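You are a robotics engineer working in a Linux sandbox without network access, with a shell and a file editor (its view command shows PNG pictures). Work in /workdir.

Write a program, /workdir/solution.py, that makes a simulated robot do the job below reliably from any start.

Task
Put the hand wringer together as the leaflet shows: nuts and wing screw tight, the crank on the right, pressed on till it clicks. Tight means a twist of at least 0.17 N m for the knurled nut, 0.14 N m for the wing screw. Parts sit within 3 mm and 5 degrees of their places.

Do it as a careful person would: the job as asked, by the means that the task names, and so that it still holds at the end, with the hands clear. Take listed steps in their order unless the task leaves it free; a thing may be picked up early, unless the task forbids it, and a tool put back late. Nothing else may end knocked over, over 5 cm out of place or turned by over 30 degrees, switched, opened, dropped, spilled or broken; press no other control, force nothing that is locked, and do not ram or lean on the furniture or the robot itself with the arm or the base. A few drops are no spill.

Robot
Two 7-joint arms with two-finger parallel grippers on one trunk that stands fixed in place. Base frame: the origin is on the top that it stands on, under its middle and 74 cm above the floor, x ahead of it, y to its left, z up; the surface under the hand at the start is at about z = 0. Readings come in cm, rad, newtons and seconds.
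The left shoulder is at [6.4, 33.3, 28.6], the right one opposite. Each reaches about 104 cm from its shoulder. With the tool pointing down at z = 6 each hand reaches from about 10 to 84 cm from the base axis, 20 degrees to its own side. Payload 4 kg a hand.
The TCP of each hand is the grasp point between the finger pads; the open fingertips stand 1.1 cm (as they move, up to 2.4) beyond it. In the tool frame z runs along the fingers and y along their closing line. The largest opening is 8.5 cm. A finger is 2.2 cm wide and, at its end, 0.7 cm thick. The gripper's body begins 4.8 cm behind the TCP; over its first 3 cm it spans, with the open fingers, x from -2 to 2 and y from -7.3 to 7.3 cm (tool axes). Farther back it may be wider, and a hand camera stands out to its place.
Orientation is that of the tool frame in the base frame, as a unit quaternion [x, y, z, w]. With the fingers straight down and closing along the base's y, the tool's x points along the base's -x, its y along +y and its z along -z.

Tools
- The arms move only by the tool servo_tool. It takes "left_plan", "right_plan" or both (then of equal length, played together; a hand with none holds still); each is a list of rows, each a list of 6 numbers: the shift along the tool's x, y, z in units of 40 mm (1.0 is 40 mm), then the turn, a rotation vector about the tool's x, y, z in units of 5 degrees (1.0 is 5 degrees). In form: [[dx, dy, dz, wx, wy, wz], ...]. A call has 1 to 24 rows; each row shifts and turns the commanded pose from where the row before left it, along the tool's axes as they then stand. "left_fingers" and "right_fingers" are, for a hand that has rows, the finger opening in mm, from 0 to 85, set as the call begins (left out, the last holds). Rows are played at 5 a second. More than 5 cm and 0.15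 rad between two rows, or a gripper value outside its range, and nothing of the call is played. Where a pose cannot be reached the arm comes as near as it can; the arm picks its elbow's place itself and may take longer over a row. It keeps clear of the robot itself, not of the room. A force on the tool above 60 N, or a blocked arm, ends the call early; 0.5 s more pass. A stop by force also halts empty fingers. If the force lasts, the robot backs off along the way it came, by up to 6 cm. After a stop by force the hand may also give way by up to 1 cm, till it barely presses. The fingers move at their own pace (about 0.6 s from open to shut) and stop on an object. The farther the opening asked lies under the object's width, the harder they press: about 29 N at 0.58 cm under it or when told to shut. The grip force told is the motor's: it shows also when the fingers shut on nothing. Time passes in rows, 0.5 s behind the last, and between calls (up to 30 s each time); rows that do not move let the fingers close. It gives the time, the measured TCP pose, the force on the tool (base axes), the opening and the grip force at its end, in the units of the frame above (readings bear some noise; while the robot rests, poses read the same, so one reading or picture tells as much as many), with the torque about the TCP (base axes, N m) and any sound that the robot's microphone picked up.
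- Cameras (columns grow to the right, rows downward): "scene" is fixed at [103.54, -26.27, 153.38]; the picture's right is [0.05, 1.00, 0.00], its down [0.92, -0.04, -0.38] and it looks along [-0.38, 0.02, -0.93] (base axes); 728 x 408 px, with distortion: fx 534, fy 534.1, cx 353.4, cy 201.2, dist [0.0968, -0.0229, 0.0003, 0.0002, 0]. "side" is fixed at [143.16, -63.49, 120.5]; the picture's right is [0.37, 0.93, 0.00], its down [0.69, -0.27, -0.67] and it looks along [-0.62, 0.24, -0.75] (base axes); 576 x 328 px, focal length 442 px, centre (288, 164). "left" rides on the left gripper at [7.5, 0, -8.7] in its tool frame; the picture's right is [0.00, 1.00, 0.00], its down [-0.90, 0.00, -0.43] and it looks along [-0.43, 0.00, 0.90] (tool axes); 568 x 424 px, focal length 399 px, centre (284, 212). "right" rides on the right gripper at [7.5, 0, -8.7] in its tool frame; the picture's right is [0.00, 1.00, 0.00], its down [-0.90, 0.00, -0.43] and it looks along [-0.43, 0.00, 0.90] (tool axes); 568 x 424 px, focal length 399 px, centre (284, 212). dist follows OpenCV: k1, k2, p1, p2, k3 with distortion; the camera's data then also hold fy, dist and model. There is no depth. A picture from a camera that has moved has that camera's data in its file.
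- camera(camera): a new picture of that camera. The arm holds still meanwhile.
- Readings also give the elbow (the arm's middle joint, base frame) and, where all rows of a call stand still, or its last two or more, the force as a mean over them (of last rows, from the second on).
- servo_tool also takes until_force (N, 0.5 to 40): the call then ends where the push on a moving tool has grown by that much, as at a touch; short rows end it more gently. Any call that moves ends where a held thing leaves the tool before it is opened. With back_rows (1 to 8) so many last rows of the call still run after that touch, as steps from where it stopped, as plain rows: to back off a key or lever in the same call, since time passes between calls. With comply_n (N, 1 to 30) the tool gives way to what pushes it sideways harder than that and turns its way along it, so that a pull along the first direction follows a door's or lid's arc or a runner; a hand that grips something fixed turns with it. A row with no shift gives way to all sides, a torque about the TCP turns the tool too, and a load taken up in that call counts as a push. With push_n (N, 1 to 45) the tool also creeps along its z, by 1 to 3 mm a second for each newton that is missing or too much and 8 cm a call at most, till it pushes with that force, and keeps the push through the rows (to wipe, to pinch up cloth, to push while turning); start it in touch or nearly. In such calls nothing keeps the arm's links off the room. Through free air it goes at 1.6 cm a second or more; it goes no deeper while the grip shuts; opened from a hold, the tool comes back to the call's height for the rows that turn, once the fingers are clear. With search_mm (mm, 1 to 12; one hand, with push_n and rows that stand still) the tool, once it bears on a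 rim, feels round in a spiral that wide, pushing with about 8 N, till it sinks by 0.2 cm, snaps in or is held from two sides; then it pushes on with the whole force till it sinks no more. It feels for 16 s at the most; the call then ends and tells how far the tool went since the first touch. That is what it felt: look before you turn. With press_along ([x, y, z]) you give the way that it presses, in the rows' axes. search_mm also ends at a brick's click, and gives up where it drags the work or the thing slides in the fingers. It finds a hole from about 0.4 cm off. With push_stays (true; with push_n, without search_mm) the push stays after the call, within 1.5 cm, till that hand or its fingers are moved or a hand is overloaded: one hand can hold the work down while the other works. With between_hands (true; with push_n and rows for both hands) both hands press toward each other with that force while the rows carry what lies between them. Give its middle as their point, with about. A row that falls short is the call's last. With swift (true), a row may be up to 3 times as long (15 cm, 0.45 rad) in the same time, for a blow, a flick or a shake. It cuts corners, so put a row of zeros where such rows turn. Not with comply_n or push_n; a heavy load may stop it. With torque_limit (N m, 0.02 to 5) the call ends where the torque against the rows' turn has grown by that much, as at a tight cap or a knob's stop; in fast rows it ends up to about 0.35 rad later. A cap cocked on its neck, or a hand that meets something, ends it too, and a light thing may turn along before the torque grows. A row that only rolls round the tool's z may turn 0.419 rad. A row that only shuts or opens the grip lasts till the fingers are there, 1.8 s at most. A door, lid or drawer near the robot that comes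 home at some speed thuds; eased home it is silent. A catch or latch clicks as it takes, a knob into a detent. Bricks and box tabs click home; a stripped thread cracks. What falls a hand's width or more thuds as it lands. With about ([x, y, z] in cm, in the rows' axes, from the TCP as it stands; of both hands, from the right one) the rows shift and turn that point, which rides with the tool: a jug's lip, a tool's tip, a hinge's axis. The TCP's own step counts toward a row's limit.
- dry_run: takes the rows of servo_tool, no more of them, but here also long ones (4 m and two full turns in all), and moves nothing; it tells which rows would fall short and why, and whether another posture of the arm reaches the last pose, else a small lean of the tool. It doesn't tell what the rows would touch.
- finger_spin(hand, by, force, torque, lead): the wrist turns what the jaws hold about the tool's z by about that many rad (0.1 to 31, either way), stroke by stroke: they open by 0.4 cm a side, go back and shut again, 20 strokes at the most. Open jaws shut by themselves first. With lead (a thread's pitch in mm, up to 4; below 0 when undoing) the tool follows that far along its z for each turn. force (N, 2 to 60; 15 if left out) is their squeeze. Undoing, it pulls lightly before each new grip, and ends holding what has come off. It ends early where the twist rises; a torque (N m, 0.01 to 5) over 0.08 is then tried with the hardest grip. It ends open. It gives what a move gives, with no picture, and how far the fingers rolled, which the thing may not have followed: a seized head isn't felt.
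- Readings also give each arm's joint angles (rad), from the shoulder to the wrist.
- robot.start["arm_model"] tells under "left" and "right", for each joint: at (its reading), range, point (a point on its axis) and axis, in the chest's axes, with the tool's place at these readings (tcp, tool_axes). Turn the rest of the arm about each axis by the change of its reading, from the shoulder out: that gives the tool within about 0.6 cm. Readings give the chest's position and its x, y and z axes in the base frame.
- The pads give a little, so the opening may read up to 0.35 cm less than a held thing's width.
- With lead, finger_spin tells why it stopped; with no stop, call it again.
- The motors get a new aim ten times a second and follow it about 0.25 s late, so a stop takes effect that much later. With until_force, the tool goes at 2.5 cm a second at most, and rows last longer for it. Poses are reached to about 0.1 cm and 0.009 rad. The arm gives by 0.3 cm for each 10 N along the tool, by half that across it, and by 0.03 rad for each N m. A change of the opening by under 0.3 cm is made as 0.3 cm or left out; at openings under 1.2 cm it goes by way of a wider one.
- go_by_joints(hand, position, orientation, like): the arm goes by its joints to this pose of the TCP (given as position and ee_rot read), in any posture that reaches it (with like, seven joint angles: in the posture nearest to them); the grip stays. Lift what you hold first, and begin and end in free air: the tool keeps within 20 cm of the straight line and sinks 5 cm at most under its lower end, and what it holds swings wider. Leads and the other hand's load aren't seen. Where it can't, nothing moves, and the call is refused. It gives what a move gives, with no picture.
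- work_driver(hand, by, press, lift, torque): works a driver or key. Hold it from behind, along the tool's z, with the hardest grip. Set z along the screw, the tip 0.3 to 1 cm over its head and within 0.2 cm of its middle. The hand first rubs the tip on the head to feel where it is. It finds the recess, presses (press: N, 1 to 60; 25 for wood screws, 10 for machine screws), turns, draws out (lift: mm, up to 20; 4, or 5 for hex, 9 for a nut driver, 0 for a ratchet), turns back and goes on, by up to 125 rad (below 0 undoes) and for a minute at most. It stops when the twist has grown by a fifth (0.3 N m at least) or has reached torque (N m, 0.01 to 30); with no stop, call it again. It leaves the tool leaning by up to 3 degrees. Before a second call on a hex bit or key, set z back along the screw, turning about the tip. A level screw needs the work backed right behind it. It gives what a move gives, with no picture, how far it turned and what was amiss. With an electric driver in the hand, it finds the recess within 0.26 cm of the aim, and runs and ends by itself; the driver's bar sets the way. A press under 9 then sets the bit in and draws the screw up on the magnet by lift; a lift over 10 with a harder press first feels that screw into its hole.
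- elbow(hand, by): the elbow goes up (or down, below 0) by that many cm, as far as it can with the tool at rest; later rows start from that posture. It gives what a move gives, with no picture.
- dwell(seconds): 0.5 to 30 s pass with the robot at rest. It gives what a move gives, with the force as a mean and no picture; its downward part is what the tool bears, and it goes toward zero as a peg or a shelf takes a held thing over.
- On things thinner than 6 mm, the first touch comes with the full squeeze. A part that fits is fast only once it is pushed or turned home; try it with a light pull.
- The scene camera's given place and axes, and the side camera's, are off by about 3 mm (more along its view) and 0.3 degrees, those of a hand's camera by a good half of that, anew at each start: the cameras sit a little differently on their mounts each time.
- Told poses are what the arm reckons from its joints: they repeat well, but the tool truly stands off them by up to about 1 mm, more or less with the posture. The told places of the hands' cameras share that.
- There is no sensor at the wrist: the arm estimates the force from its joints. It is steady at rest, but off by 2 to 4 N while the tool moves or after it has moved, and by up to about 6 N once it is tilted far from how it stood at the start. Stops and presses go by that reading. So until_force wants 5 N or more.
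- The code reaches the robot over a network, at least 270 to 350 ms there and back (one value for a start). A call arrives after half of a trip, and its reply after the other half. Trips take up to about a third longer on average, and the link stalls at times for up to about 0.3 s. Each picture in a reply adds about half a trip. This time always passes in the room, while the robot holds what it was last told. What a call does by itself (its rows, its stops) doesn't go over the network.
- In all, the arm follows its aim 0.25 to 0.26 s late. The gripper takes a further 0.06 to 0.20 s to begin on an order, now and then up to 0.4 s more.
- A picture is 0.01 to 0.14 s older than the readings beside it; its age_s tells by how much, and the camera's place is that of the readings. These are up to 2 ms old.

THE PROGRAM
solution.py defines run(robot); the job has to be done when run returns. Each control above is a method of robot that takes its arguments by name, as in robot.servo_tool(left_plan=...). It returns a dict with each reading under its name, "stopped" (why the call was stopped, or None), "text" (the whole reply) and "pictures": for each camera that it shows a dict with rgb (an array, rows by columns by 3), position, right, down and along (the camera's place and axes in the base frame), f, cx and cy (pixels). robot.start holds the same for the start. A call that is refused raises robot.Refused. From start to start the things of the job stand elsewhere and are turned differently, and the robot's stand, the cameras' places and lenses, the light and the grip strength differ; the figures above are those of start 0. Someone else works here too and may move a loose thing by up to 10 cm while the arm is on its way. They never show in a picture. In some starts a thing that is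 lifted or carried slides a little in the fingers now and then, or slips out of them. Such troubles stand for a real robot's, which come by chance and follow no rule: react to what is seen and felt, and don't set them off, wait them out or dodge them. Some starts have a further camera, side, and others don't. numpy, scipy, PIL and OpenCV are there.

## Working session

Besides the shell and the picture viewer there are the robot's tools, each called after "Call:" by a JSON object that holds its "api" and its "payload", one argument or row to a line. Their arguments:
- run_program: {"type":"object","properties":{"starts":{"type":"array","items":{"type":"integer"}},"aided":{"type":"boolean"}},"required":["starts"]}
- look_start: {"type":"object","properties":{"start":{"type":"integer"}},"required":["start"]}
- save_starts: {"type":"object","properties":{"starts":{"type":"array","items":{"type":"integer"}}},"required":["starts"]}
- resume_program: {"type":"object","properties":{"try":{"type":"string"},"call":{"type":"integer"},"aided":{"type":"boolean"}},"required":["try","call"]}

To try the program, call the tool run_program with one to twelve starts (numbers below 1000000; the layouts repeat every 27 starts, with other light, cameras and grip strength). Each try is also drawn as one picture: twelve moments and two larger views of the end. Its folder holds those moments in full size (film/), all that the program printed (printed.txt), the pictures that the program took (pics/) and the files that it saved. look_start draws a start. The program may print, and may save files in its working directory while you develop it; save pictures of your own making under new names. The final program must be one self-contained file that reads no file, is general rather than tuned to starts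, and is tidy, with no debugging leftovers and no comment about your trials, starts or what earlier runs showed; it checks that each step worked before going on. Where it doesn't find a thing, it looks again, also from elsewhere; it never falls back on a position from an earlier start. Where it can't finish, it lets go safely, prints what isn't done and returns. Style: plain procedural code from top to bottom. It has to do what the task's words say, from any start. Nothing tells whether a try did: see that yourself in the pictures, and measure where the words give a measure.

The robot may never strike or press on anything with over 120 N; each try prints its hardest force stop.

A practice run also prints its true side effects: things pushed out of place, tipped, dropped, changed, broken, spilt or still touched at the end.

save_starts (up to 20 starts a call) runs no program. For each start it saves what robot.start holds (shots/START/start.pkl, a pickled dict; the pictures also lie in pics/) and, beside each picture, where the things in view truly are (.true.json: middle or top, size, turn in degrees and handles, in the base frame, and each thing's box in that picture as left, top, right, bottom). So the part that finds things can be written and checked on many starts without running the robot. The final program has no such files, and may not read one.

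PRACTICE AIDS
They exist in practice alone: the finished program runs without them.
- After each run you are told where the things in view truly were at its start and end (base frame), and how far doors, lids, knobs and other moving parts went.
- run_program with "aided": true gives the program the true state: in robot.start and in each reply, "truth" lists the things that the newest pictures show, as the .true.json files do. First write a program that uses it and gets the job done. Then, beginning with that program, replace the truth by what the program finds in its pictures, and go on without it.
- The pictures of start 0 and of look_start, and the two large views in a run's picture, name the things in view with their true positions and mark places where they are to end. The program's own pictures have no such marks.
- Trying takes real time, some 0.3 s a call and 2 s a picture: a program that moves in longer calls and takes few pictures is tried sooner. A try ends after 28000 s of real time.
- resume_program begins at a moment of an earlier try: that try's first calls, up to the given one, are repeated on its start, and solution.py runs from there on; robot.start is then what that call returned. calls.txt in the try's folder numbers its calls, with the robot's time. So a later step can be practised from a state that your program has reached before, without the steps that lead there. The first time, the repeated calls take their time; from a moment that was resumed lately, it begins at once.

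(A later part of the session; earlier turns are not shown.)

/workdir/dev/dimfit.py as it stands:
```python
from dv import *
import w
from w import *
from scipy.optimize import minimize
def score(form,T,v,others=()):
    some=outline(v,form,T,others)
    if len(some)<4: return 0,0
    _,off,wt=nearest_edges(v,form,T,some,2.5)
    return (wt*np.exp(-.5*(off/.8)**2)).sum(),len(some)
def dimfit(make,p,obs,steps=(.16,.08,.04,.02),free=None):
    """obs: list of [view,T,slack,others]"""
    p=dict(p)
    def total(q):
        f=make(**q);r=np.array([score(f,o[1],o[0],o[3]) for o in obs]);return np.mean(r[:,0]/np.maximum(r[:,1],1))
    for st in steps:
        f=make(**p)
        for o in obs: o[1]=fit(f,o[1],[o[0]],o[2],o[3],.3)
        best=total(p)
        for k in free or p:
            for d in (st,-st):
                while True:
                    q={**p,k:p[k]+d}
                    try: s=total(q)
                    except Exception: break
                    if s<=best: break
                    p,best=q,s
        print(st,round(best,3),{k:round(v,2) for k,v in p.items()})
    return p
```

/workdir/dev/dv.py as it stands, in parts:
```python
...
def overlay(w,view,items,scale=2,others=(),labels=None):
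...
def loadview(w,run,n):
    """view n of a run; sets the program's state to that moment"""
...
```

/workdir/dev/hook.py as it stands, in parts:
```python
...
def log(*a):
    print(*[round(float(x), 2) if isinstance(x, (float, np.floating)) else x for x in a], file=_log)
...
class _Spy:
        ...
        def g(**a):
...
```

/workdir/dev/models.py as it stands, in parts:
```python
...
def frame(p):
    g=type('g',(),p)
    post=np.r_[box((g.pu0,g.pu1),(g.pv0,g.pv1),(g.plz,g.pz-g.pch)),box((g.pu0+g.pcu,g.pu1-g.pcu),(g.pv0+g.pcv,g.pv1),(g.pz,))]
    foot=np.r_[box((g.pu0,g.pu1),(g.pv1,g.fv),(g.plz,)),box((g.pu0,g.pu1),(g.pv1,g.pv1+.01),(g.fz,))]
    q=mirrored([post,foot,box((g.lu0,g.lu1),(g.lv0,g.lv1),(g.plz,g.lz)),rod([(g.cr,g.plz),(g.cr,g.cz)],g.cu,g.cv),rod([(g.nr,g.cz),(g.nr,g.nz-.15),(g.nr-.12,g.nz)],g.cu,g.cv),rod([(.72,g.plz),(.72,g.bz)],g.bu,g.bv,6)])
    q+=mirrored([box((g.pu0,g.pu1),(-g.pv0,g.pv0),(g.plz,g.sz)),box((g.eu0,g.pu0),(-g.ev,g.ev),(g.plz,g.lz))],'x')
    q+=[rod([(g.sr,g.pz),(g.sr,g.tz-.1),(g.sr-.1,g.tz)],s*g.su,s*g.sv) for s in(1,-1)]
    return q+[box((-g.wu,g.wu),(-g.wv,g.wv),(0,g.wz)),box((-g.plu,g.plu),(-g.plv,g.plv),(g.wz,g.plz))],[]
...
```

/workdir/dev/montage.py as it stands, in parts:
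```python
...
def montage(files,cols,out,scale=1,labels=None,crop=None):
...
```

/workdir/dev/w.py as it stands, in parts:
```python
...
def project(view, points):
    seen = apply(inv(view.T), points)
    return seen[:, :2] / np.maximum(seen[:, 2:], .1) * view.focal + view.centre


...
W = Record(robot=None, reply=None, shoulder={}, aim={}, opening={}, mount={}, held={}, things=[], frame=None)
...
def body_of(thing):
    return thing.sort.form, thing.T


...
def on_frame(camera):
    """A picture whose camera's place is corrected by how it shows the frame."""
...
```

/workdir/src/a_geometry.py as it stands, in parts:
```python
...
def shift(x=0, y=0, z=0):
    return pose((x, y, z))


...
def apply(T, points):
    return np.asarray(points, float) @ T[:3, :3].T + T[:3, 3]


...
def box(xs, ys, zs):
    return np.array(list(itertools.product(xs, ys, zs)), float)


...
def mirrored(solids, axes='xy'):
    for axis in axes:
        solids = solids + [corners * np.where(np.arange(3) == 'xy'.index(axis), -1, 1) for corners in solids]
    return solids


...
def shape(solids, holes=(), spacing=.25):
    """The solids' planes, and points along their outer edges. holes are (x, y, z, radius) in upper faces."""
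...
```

Call:
{"api": "run_program", "payload": {
  "starts": [2,9,20]
}}

```text
start 2: the program crashed; ended at 171 s after 83 calls; force stops 0; side effects: wr bearing0 is still touched; picture: runs/012_start2/film.png
truly, at the start (base frame, cm): drip pan middle [30.6, 6.8, 0.8], turned 136.0 degrees; bearing block middle [19.5, -36.6, 2.8], turned 109.0 degrees; bearing block middle [16.1, -19.8, 2.8], turned 135.0 degrees; long roller middle [67.3, -40.2, 2.2], turned -135.0 degrees; short roller middle [42.6, -15.4, 2.2], turned -135.0 degrees; pressure block middle [27.0, -16.7, 1.5], turned 132.0 degrees; pressure block middle [19.8, -15.4, 1.5], turned 144.0 degrees; coil spring middle [11.3, -8.4, 1.1], turned 103.0 degrees; coil spring middle [15.5, -5.0, 1.1], turned 172.0 degrees; pressure bar middle [55.1, -11.1, 0.8], turned 135.0 degrees; thrust pad middle [27.9, -9.4, 0.5], turned 114.0 degrees; top bar middle [78.8, -38.6, 1.0], turned 134.0 degrees; feed board middle [68.9, -52.3, 0.6], turned 137.0 degrees; feed board middle [54.2, -54.3, 0.6], turned 147.0 degrees; knurled nut middle [7.5, -13.6, 0.8], turned 159.0 degrees; knurled nut middle [18.2, 5.7, 0.8], turned 157.0 degrees
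truly, at the end (base frame, cm): drip pan middle [39.7, -31.1, 6.3], turned -46.0 degrees; bearing block middle [48.6, -40.2, 23.9], turned 135.0 degrees; bearing block middle [16.1, -19.8, 2.8], turned 135.0 degrees; long roller middle [67.3, -40.2, 2.2], turned -135.0 degrees; short roller middle [42.6, -15.4, 2.2], turned -135.0 degrees; pressure block middle [27.0, -16.7, 1.5], turned 132.0 degrees; pressure block middle [19.8, -15.4, 1.5], turned 144.0 degrees; coil spring middle [11.3, -8.4, 1.1], turned 103.0 degrees; coil spring middle [15.5, -5.0, 1.1], turned 172.0 degrees; pressure bar middle [55.1, -11.1, 0.8], turned 135.0 degrees; thrust pad middle [27.9, -9.4, 0.5], turned 114.0 degrees; top bar middle [78.8, -38.6, 1.0], turned 134.0 degrees; feed board middle [68.9, -52.3, 0.6], turned 137.0 degrees; feed board middle [54.2, -54.3, 0.6], turned 147.0 degrees; knurled nut middle [7.5, -13.6, 0.8], turned 159.0 degrees; knurled nut middle [18.2, 5.7, 0.8], turned 157.0 degrees
Traceback (most recent call last):
  File "solution.py", line 1291, in run
    attempt(*STEPS[W.step])
    ~~~~~~~^^^^^^^^^^^^^^^^
  File "solution.py", line 1194, in attempt
    return step(*arguments)
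  File "solution.py", line 1163, in put_in
    goal, _ = take_aim(hand, seat, base, watched)
              ~~~~~~~~^^^^^^^^^^^^^^^^^^^^^^^^^^^
  File "solution.py", line 1119, in take_aim
    views = [on_frame(camera) for camera in [hand] + [other_hand(hand)] * watched]
                                                     ~~~~~~~~~~~~~~~~~~~^~~~~~~~~
TypeError: can't multiply sequence by non-int of type 'numpy.bool'

start 9: the program crashed; ended at 290 s after 145 calls; force stops 0; side effects: wr bearing0 is still touched; picture: runs/012_start9/film.png
truly, at the start (base frame, cm): drip pan middle [30.0, 8.1, 0.8], turned 129.0 degrees; bearing block middle [22.2, -31.4, 2.8], turned 132.0 degrees; bearing block middle [10.0, -21.3, 2.8], turned 142.0 degrees; long roller middle [67.3, -40.2, 2.2], turned -135.0 degrees; short roller middle [42.6, -15.4, 2.2], turned -135.0 degrees; pressure block middle [17.8, -19.1, 1.5], turned 134.0 degrees; pressure block middle [18.5, -10.8, 1.5], turned 130.0 degrees; coil spring middle [12.8, -14.0, 1.1], turned 141.0 degrees; coil spring middle [10.0, -4.6, 1.1], turned 109.0 degrees; pressure bar middle [52.8, -11.0, 0.8], turned 142.0 degrees; thrust pad middle [25.7, -12.5, 0.5], turned 140.0 degrees; top bar middle [75.5, -34.0, 1.0], turned 133.0 degrees; feed board middle [67.8, -53.5, 0.6], turned 140.0 degrees; feed board middle [56.4, -56.7, 0.6], turned 136.0 degrees; knurled nut middle [4.7, -24.9, 0.8], turned 113.0 degrees; knurled nut middle [18.8, 6.5, 0.8], turned 160.0 degrees
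truly, at the end (base frame, cm): drip pan middle [39.6, -31.2, 6.3], turned -45.0 degrees; bearing block middle [49.0, -40.3, 24.3], turned 135.0 degrees; bearing block middle [10.0, -21.3, 2.8], turned 142.0 degrees; long roller middle [67.3, -40.2, 2.2], turned -135.0 degrees; short roller middle [42.6, -15.4, 2.2], turned -135.0 degrees; pressure block middle [17.8, -19.1, 1.5], turned 134.0 degrees; pressure block middle [18.5, -10.8, 1.5], turned 130.0 degrees; coil spring middle [12.8, -14.0, 1.1], turned 141.0 degrees; coil spring middle [10.0, -4.6, 1.1], turned 109.0 degrees; pressure bar middle [52.8, -11.0, 0.8], turned 142.0 degrees; thrust pad middle [25.7, -12.5, 0.5], turned 140.0 degrees; top bar middle [75.5, -34.0, 1.0], turned 133.0 degrees; feed board middle [67.8, -53.5, 0.6], turned 140.0 degrees; feed board middle [56.4, -56.7, 0.6], turned 136.0 degrees; knurled nut middle [4.7, -24.9, 0.8], turned 113.0 degrees; knurled nut middle [18.8, 6.5, 0.8], turned 160.0 degrees
Traceback (most recent call last):
  File "solution.py", line 1291, in run
    attempt(*STEPS[W.step])
    ~~~~~~~^^^^^^^^^^^^^^^^
  File "solution.py", line 1194, in attempt
    return step(*arguments)
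  File "solution.py", line 1163, in put_in
    goal, _ = take_aim(hand, seat, base, watched)
              ~~~~~~~~^^^^^^^^^^^^^^^^^^^^^^^^^^^
  File "solution.py", line 1119, in take_aim
    views = [on_frame(camera) for camera in [hand] + [other_hand(hand)] * watched]
                                                     ~~~~~~~~~~~~~~~~~~~^~~~~~~~~
TypeError: can't multiply sequence by non-int of type 'numpy.bool'

start 20: the program crashed; ended at 177 s after 83 calls; force stops 0; side effects: wr bearing1 is still touched; picture: runs/012_start20/film.png
truly, at the start (base frame, cm): drip pan middle [29.4, 9.5, 0.8], turned 126.0 degrees; bearing block middle [23.7, -33.6, 2.8], turned 164.0 degrees; bearing block middle [17.3, -24.5, 2.8], turned 144.0 degrees; long roller middle [67.3, -40.2, 2.2], turned -135.0 degrees; short roller middle [42.6, -15.4, 2.2], turned -135.0 degrees; pressure block middle [25.3, -18.4, 1.5], turned 114.0 degrees; pressure block middle [16.3, -12.4, 1.5], turned 103.0 degrees; coil spring middle [13.1, -5.3, 1.1], turned 101.0 degrees; coil spring middle [4.6, -14.2, 1.1], turned 149.0 degrees; pressure bar middle [55.7, -14.9, 0.8], turned 136.0 degrees; thrust pad middle [27.5, -11.5, 0.5], turned 159.0 degrees; top bar middle [78.6, -37.0, 1.0], turned 136.0 degrees; feed board middle [66.3, -50.6, 0.6], turned 143.0 degrees; feed board middle [59.8, -57.5, 0.6], turned 131.0 degrees; knurled nut middle [6.8, -23.1, 0.8], turned 106.0 degrees; knurled nut middle [15.9, 3.8, 0.8], turned 127.0 degrees
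truly, at the end (base frame, cm): drip pan middle [39.6, -31.2, 6.3], turned -45.0 degrees; bearing block middle [23.7, -33.6, 2.8], turned 164.0 degrees; bearing block middle [48.7, -40.3, 24.2], turned 135.0 degrees; long roller middle [67.3, -40.2, 2.2], turned -135.0 degrees; short roller middle [42.6, -15.4, 2.2], turned -135.0 degrees; pressure block middle [25.3, -18.4, 1.5], turned 114.0 degrees; pressure block middle [16.3, -12.4, 1.5], turned 103.0 degrees; coil spring middle [13.1, -5.3, 1.1], turned 101.0 degrees; coil spring middle [4.6, -14.2, 1.1], turned 149.0 degrees; pressure bar middle [55.7, -14.9, 0.8], turned 136.0 degrees; thrust pad middle [27.5, -11.5, 0.5], turned 159.0 degrees; top bar middle [78.6, -37.0, 1.0], turned 136.0 degrees; feed board middle [66.3, -50.6, 0.6], turned 143.0 degrees; feed board middle [59.8, -57.5, 0.6], turned 131.0 degrees; knurled nut middle [15.9, 3.8, 0.8], turned 127.0 degrees; wing screw middle [5.7, -7.1, 2.9], turned 135.0 degrees
Traceback (most recent call last):
  File "solution.py", line 1291, in run
    attempt(*STEPS[W.step])
    ~~~~~~~^^^^^^^^^^^^^^^^
  File "solution.py", line 1194, in attempt
    return step(*arguments)
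  File "solution.py", line 1163, in put_in
    goal, _ = take_aim(hand, seat, base, watched)
              ~~~~~~~~^^^^^^^^^^^^^^^^^^^^^^^^^^^
  File "solution.py", line 1119, in take_aim
    views = [on_frame(camera) for camera in [hand] + [other_hand(hand)] * watched]
                                                     ~~~~~~~~~~~~~~~~~~~^~~~~~~~~
TypeError: can't multiply sequence by non-int of type 'numpy.bool'
```

```bash
cd /workdir; cat > dev/lg.sh <<'E'
#!/bin/bash
# lg.sh RUNPREFIX FROM_STEP [TO_STEP] : compact log;  V=1 shows servo calls
f=$(ls -d /workdir/runs/$1*|head -1)/log.txt
awk -v a="$2" -v b="${3:-99}" '/===== /{s=($2=="end")?$3:$2} s>=a && s<=b && s!=""' $f | { if [ -z "$V" ]; then grep -vE '^(p[0-9]+)*#[0-9]+ [0-9.]+ servo_tool.* g[0-9.]+ $'; else cat; fi; } | sed -E "s/servo_tool //; s/'//g; s/_plan//; s/; the commanded pose now.*//; s/the force on the tool changed by as much as was asked/FORCE/; s/ +/ /g; s/\[ /[/g" | cut -c1-${C:-200}
E
chmod +x dev/lg.sh; for s in 2 9 20; do grep -a 'frame \[' runs/012_start$s/log.txt | head -1; dev/lg.sh 012_start$s/ 0; done 2>&1 | head -150
```

```text
p32frame [ 39.5  -31.12   0.16] [  0.07  -0.09 134.93]
awk: fatal: cannot open file `/workdir/runs/012_start2/calls.txt/log.txt' for reading: Not a directory
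p33frame [ 39.61 -31.06   0.05] [  0.01  -0.05 134.93]
awk: fatal: cannot open file `/workdir/runs/012_start9/calls.txt/log.txt' for reading: Not a directory
p32frame [ 39.62 -31.2    0.07] [ -0.04   0.2  135.03]
awk: fatal: cannot open file `/workdir/runs/012_start20/calls.txt/log.txt' for reading: Not a directory
```

```bash
cd /workdir && sed -i 's#^f=.*#f=/workdir/runs/$1/log.txt#' dev/lg.sh; dev/lg.sh 012_start9 0 | grep -v check; for s in 2 20; do dev/lg.sh 012_start$s 0 | grep -E 'error|short|sits|plan|MISH|entry'; done
```

```text
===== 0 drip pan call 65 clock 145.6 cpu 41 wall 171
plan drip pan right 0.0 [34.74 -20.82 1.93] [-179.71 0.11 -6.19]
p75 in hand [0.61 0.42] [0.01 0. -0.71 0. 0.13 0. ]
entry 0.75 stop 0.15 top 16.53
p81p82 on frame right [0. 0.] [0. 0. -0. 0. -0. -0.]
p83 on frame left [0.84 0.74] [-0.14 0.16 -0.01 0.19 0.07 0.18]
 in hand [0.58 0.47] [0.3 -0. -0.07 -0. 0.32 -0. ]
p87 on frame right [0.83 0.05] [0.05 -0.01 -0.06 -0.04 -0.1 -0.2 ]
p88 on frame left [0.86 0.63] [-0.13 0.15 0.02 0.27 0.08 0.17]
 in hand [0.55 0.7 ] [0.04 0. 0.04 0. -0.31 -0. ]
 error [0.09 -0.15 0.03 0.1 0.27 0.09]
p90 on frame right [0.89 0.05] [0.05 -0.02 -0.06 -0.03 -0.1 -0.19]
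p91 on frame left [0.86 0.63] [-0.13 0.15 0.03 0.27 0.09 0.16]
 in hand [0.53 0.7 ] [0.01 0. 0.02 0. -0.03 -0. ]
 error [0.09 -0.14 -0.02 0.09 0.31 0.08]
p93 on frame right [0.89 0.05] [0.05 -0.02 -0.06 -0.03 -0.1 -0.19]
p94 on frame left [0.87 0.63] [-0.14 0.15 0.02 0.26 0.06 0.16]
 in hand [0.57 0.7 ] [0.01 0. 0. 0. -0.03 -0. ]
 error [0.08 -0.14 -0.02 0.09 0.34 0.08]
#96 207.1 {right: 3, until_force: 6} [0.49 0.11 7.41] [-179.94 -0.16 179.89] F[-0.7, 0.1, 2.8] w5.8 g36.7 stopped in row 3 (right hand): FORCE
 short 0.28
p97 on frame right [0.91 0.04] [0.13 -0. -0.05 -0.07 -0.07 -0.18]
p98 on frame left [0.87 0.62] [-0.13 0.15 0.02 0.27 0.08 0.16]
 in hand [0.6 0.7] [-0.2 0. -0.04 0. 0.14 0. ]
p101 on frame right [0.89 0.18] [-0.01 -0. -0.04 0.12 0.23 -0.07]
p102 on frame left [0.88 0.67] [-0.13 0.16 0.01 0.22 0.08 0.18]
 sits drip pan 0.9 0.81 [0.03 0.07 0.13 5.12 0.26 -0.03] [-0.03 -0.07 5.53] [5.12 0.26 179.98]
===== 1 bearing block call 103 clock 216.4 cpu 43 wall 256
relay bearing block
MISHAP the fingers met something over the bearing block
relay bearing block
p119 in hand [0.89 0.64] [-0.08 -0. 0.03 0. 0.12 -0. ]
p122 in hand [0.95 0.74] [0.05 0. -0. -0. 0.2 0. ]
plan bearing block right 0.0 [38. -6. 6.71] [180. 0. -90.]
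MISHAP the fingers met something over the bearing block
plan bearing block right 0.0 [38.11 -6.09 6.68] [179.99 0.16 -90.26]
p142 in hand [0.89 0.73] [-0.06 0. 0.04 -0. 0.63 0. ]
entry 13.5 stop 3.45 top 14.07
plan drip pan right 0.0 [33.04 -20.38 2.21] [-179.89 0.13 1.19]
p37 check short roller 0.82 0.23 [0.01 -0.01 0. -0. 0.01 -0.07]
entry 0.84 stop 0.0 top 16.43
 error [-0.11 0.03 0.08 0.17 -0.77 -0. ]
 error [-0.1 0.02 -0.15 0.14 -0.49 0.18]
 error [-0.14 -0. -0.18 -0.1 0.33 0.01]
 short 0.29
 sits drip pan 0.91 0.83 [0.11 0.2 0.12 5.48 0.13 -0.61] [-0.11 -0.2 5.52] [5.48 0.16 179.39]
plan bearing block right 2.0 [10.06 17.46 6.49] [-179.93 23.88 -116.51]
entry 13.4 stop 4.05 top 13.97
plan drip pan right 0.0 [35.99 -21.27 2.41] [-179.92 -0.37 -9.18]
p37 check short roller 0.0 0.0 [0. 0. 0. 0. 0. 0.]
entry 0.73 stop 0.0 top 16.54
 error [0.18 0.01 0.13 -0.02 -3.81 0.08]
 error [-0.31 0.02 -0.17 -0.19 -2.87 0.1 ]
 error [-0.13 -0.03 -0.26 0.13 0.39 -0.09]
 short 0.22
 sits drip pan 0.88 0.79 [0.11 0.04 0.12 5.06 0.25 -0.22] [-0.11 -0.04 5.52] [5.06 0.26 179.79]
plan bearing block right 2.0 [20.53 10.4 6.62] [-179.7 24.22 -80.96]
entry 13.43 stop 4.2 top 14.01
```

```bash
cd /workdir && V=1 dev/lg.sh 012_start9 0 | grep -E '^(p[0-9]+)*#|MISH|====' | sed -n '5,48p'; head -30 runs/012_start9/log.txt | grep -a -E 'leaflet|dry' | cut -c1-200; sed -n '1,/=====/p' runs/012_start9/log.txt | grep -a found | cut -c1-60 | sed 's/\[.*//' | tr '\n' ';'
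```

```text
#72 165.8 {right: 8, until_force: 7} [34.02 -20.62 1.72] [-179.56 0.15 -6.37] F[0.3, 0.5, 2.4] w7.2 g0.0 
#73 168.0 {right: 3, right_fingers: 51.0} [34.01 -20.64 1.88] [-179.92 0.1 -6.37] F[0.5, 1.7, 4.8] w5.8 g36.3 
#74 169.5 {right: 3} [33.99 -20.52 5.75] [-179.81 0.15 -6.37] F[1.5, 0.9, -1.1] w5.8 g36.9 
#77 176.4 {right: 24} [3.48 -5.51 28.03] [179.77 -0.19 -148.6 ] F[1.1, 2.2, 1.5] w5.8 g36.7 
#78 178.4 {right: 5} [0. 0.25 25.26] [179.76 -0.04 179.78] F[0.1, 0.4, 0.8] w5.8 g35.5 
#80 183.2 {left: 17, left_fingers: 85.0} [12.74 -15.46 32.62] [153.62 -37.78 174.37] F[0.6, 0.7, 1.6] w8.52 g0.1 
#84 187.3 {right: 6} [0.36 0.14 23.68] [179.94 0.41 179.89] F[0.9, 0.2, 0.8] w5.8 g35.8 
#85 193.1 {right: 24, until_force: 7} [0.44 0.15 13.15] [179.94 0.41 179.89] F[0.9, 1.1, 0.7] w5.8 g35.9 
#86 196.3 {right: 12, until_force: 7} [0.47 0.12 7.88] [179.94 0.41 179.89] F[-0.1, 0.3, 1.6] w5.8 g35.9 
#89 199.4 {right: 4} [0.49 0.11 7.86] [179.94 0.41 179.89] F[-0.2, 0.3, 1.5] w5.8 g35.9 
#92 202.3 {right: 3} [0.49 0.11 7.86] [179.94 0.41 179.89] F[-0.1, 0.2, 1.5] w5.8 g36.2 
#95 205.2 {right: 3} [0.55 0.11 7.9 ] [179.91 -0.1 179.89] F[-0.6, 0.0, 0.3] w5.8 g36.0 
#96 207.1 {right: 3, until_force: 6} [0.49 0.11 7.41] [-179.94 -0.16 179.89] F[-0.7, 0.1, 2.8] w5.8 g36.7 stopped in row 3 (right hand): FORCE
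#99 210.3 {right: 3, right_fingers: 66.0} [0.49 0.11 7.4 ] [-179.94 -0.16 179.89] F[-0.1, 0.2, 1.9] w6.65 g0.0 
#100 212.2 {right: 5} [0.52 0.17 12.41] [180. -0.31 179.89] F[0.0, 1.8, 0.6] w6.65 g0.0 
#103 216.4 {right: 8} [0.52 0.19 27.99] [180. -0.31 -179.96] F[0.6, 1.4, 0.1] w6.65 g0.1 
===== 1 bearing block call 103 clock 216.4 cpu 43 wall 256
#105 220.1 {right: 7} [-6.5 22.56 41.87] [-179.99 -0.06 -175.17] F[-0.1, 1.3, 1.3] w6.65 g0.2 
#107 226.2 {left: 24, left_fingers: 64.0} [12.05 12.61 12.4 ] [-179.84 -0.02 87.01] F[0.4, 0.8, 3.2] w6.43 g0.1 
#109 228.2 {left: 2, left_fingers: 43.0} [11.92 12.58 8.88] [-179.95 0.02 87.01] F[1.0, -1.3, 2.0] w4.32 g0.0 
#110 230.3 {left: 6, until_force: 7} [11.92 12.55 6.34] [-179.95 0.02 87.01] F[1.0, 0.2, 2.6] w4.32 g0.0 
#111 232.0 {left: 4} [11.99 12.57 13.37] [-179.99 -0.09 87.01] F[0.9, 0.3, 1.5] w4.32 g0.0 
MISHAP the fingers met something over the bearing block
#113 234.2 {left: 1, left_fingers: 64.0} [12.07 12.68 12.52] [-179.95 0.02 87.01] F[1.0, 0.7, 2.6] w6.43 g0.0 
#115 236.2 {left: 2, left_fingers: 43.0} [12.08 12.6 8.99] [-179.95 0.02 87.01] F[0.5, 1.8, 2.2] w4.32 g0.1 
#116 238.3 {left: 6, until_force: 7} [12.09 12.68 6.48] [-179.95 0.02 86.9 ] F[1.4, -0.4, 1.9] w4.32 g0.0 
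#117 240.2 {left: 3, left_fingers: 22.0} [12.1 12.67 6.48] [-179.84 -0.02 86.9 ] F[1.6, -0.2, 2.0] w2.92 g35.4 
#118 241.7 {left: 3} [12.12 12.64 10.49] [-179.95 0.02 86.9 ] F[1.4, 0.7, 1.5] w2.92 g36.0 
#121 246.6 {left: 14} [38.07 -5.86 9.69] [179.96 0.67 90.35] F[1.1, 0.4, 1.7] w2.92 g36.0 
#123 248.6 {left: 2} [38.02 -5.79 7.21] [179.81 0.61 90.24] F[1.4, 0.5, 2.1] w2.92 g36.6 
#124 250.5 {left: 4, until_force: 5} [38.03 -5.86 6.63] [179.81 0.61 90.35] F[0.7, -0.3, 2.7] w2.92 g35.9 
#125 252.1 {left: 3, left_fingers: 41.0} [38.04 -5.87 6.64] [179.81 0.61 90.35] F[0.6, -0.3, 3.0] w4.12 g0.0 
#126 254.1 {left: 5} [38.04 -5.81 12.71] [179.96 0.67 90.35] F[-0.1, 0.2, 1.3] w4.12 g0.1 
#128 258.7 {left: 16} [38.19 -39.36 38.08] [179.77 -0.2 -149.75] F[1.4, 1.0, 2.0] w4.12 g0.1 
#130 264.0 {right: 19, right_fingers: 64.0} [38.23 -5.83 12.84] [-179.97 0.2 -89.76] F[-0.1, 0.7, 1.6] w6.36 g0.1 
#132 266.8 {right: 2, right_fingers: 43.0} [38.28 -5.87 9.3 ] [-179.97 0.2 -90.27] F[1.0, 1.4, 2.6] w4.37 g0.1 
#133 268.9 {right: 6, until_force: 7} [38.32 -5.89 6.79] [-179.92 0.3 -90.27] F[-0.6, 1.6, 2.0] w4.37 g0.1 
#134 270.5 {right: 4} [38.3 -5.84 13.79] [-179.97 0.2 -90.27] F[0.1, 1.5, -0.1] w4.37 g0.0 
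MISHAP the fingers met something over the bearing block
#136 272.7 {right: 1, right_fingers: 64.0} [38.12 -6.15 12.7 ] [-179.92 0.3 -90.27] F[-0.6, 1.9, 3.2] w6.43 g0.0 
#138 274.6 {right: 2, right_fingers: 43.0} [38.12 -6.08 9.1 ] [179.93 0.24 -90.27] F[-0.2, 1.7, 1.9] w4.37 g0.0 
#139 276.7 {right: 6, until_force: 7} [38.13 -6.12 6.64] [-179.92 0.3 -90.27] F[0.9, 1.5, 1.6] w4.32 g0.1 
#140 278.6 {right: 3, right_fingers: 22.0} [38.14 -6.13 6.67] [-179.97 0.2 -90.27] F[0.9, 1.5, 1.7] w2.92 g36.5 
#141 280.1 {right: 3} [38.12 -6.1 10.69] [-179.97 0.2 -90.27] F[0.3, 2.5, -0.9] w2.92 g36.1 
p3leaflet (np.float64(0.9154929577464789), 0.8949771689497716) [-27.48  17.13   0.74] [ 0.12 -0.11 11.53]
leaflet (np.float64(0.925249169435216), 0.8858447488584474) [-27.43  16.49   0.58] [ 0.01 -0.2  11.66]
found top bar 0.8 ;found feed board 0.97 ;found feed board 0.91 ;found long roller 0.66 ;found short roller 0.74 ;found drip pan 0.5 ;found pressure bar 0.76 ;found crank 0.54 ;found pressure block 0.69 ;found pressure block 0.69 ;found spring 0.88 ;found spring 0.85 ;found thrust pad 0.58 ;found knurled nut 0.8 ;found knurled nut 0.81 ;found bearing block 0.76 ;found bearing block 0.76 ;found wing screw 0.61 ;p65found drip pan 0.65 ;
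```

```bash
cd /workdir && cat > dev/t5.py <<'E'
from dimfit import *
import re
w.log=lambda *a:0
def make(a=11,b=2.9,h=1.6,t=.28,c=.4,k=.1,z=0.):
    return shape(mirrored([np.r_[box((c-a,a-c),(b-t,b),(h,)),box((c-a+k,a-c-k),(b-t-k,b-k),(z,))]],'y')
      +mirrored([np.r_[box((a-t,a),(c-b,b-c),(h,)),box((a-t-k,a-k),(c-b+k,b-c-k),(z,))]],'x'),spacing=.3)
obs=[]
for r in ('012_start2','012_start9','012_start20'):
    r='/workdir/runs/'+r;L=open(r+'/log.txt').read().split('sits')[0]
    for n in [int(x) for x in re.findall(r'p(\d+) ',L)[-2:]]:
        v=loadview(w,r,n);pic=w.picture;w.picture=lambda c:v;on_frame(v.camera);w.picture=pic
        obs.append([v,W.frame.T@shift(z=5.5),(.1,.1,.001,.001,.001,.5),[body_of(W.frame)]])
p=dimfit(make,dict(a=11,b=2.9,h=1.6,t=.28,c=.4,k=.1,z=0.),obs,free='tkzh')
out=[]
for o in obs[1::2]:
    im=overlay(w,o[0],[(make(**p),o[1])],4,o[3]);u=project(o[0],apply(o[1],[(7,0,1)]))[0].astype(int)*4
    out.append(im[max(0,u[1]-300):u[1]+250,u[0]-250:u[0]+250])
montage(out,3,'/workdir/v/a.png')
E
cd dev; python3 t5.py
```

```text
0.16 0.495 {'a': 11, 'b': 2.9, 'h': 1.6, 't': 0.28, 'c': 0.4, 'k': -0.06, 'z': 0.16}
0.08 0.561 {'a': 11, 'b': 2.9, 'h': 1.6, 't': 0.28, 'c': 0.4, 'k': -0.06, 'z': 0.08}
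0.04 0.569 {'a': 11, 'b': 2.9, 'h': 1.6, 't': 0.28, 'c': 0.4, 'k': -0.06, 'z': 0.04}
0.02 0.574 {'a': 11, 'b': 2.9, 'h': 1.58, 't': 0.28, 'c': 0.4, 'k': -0.04, 'z': 0.04}
```

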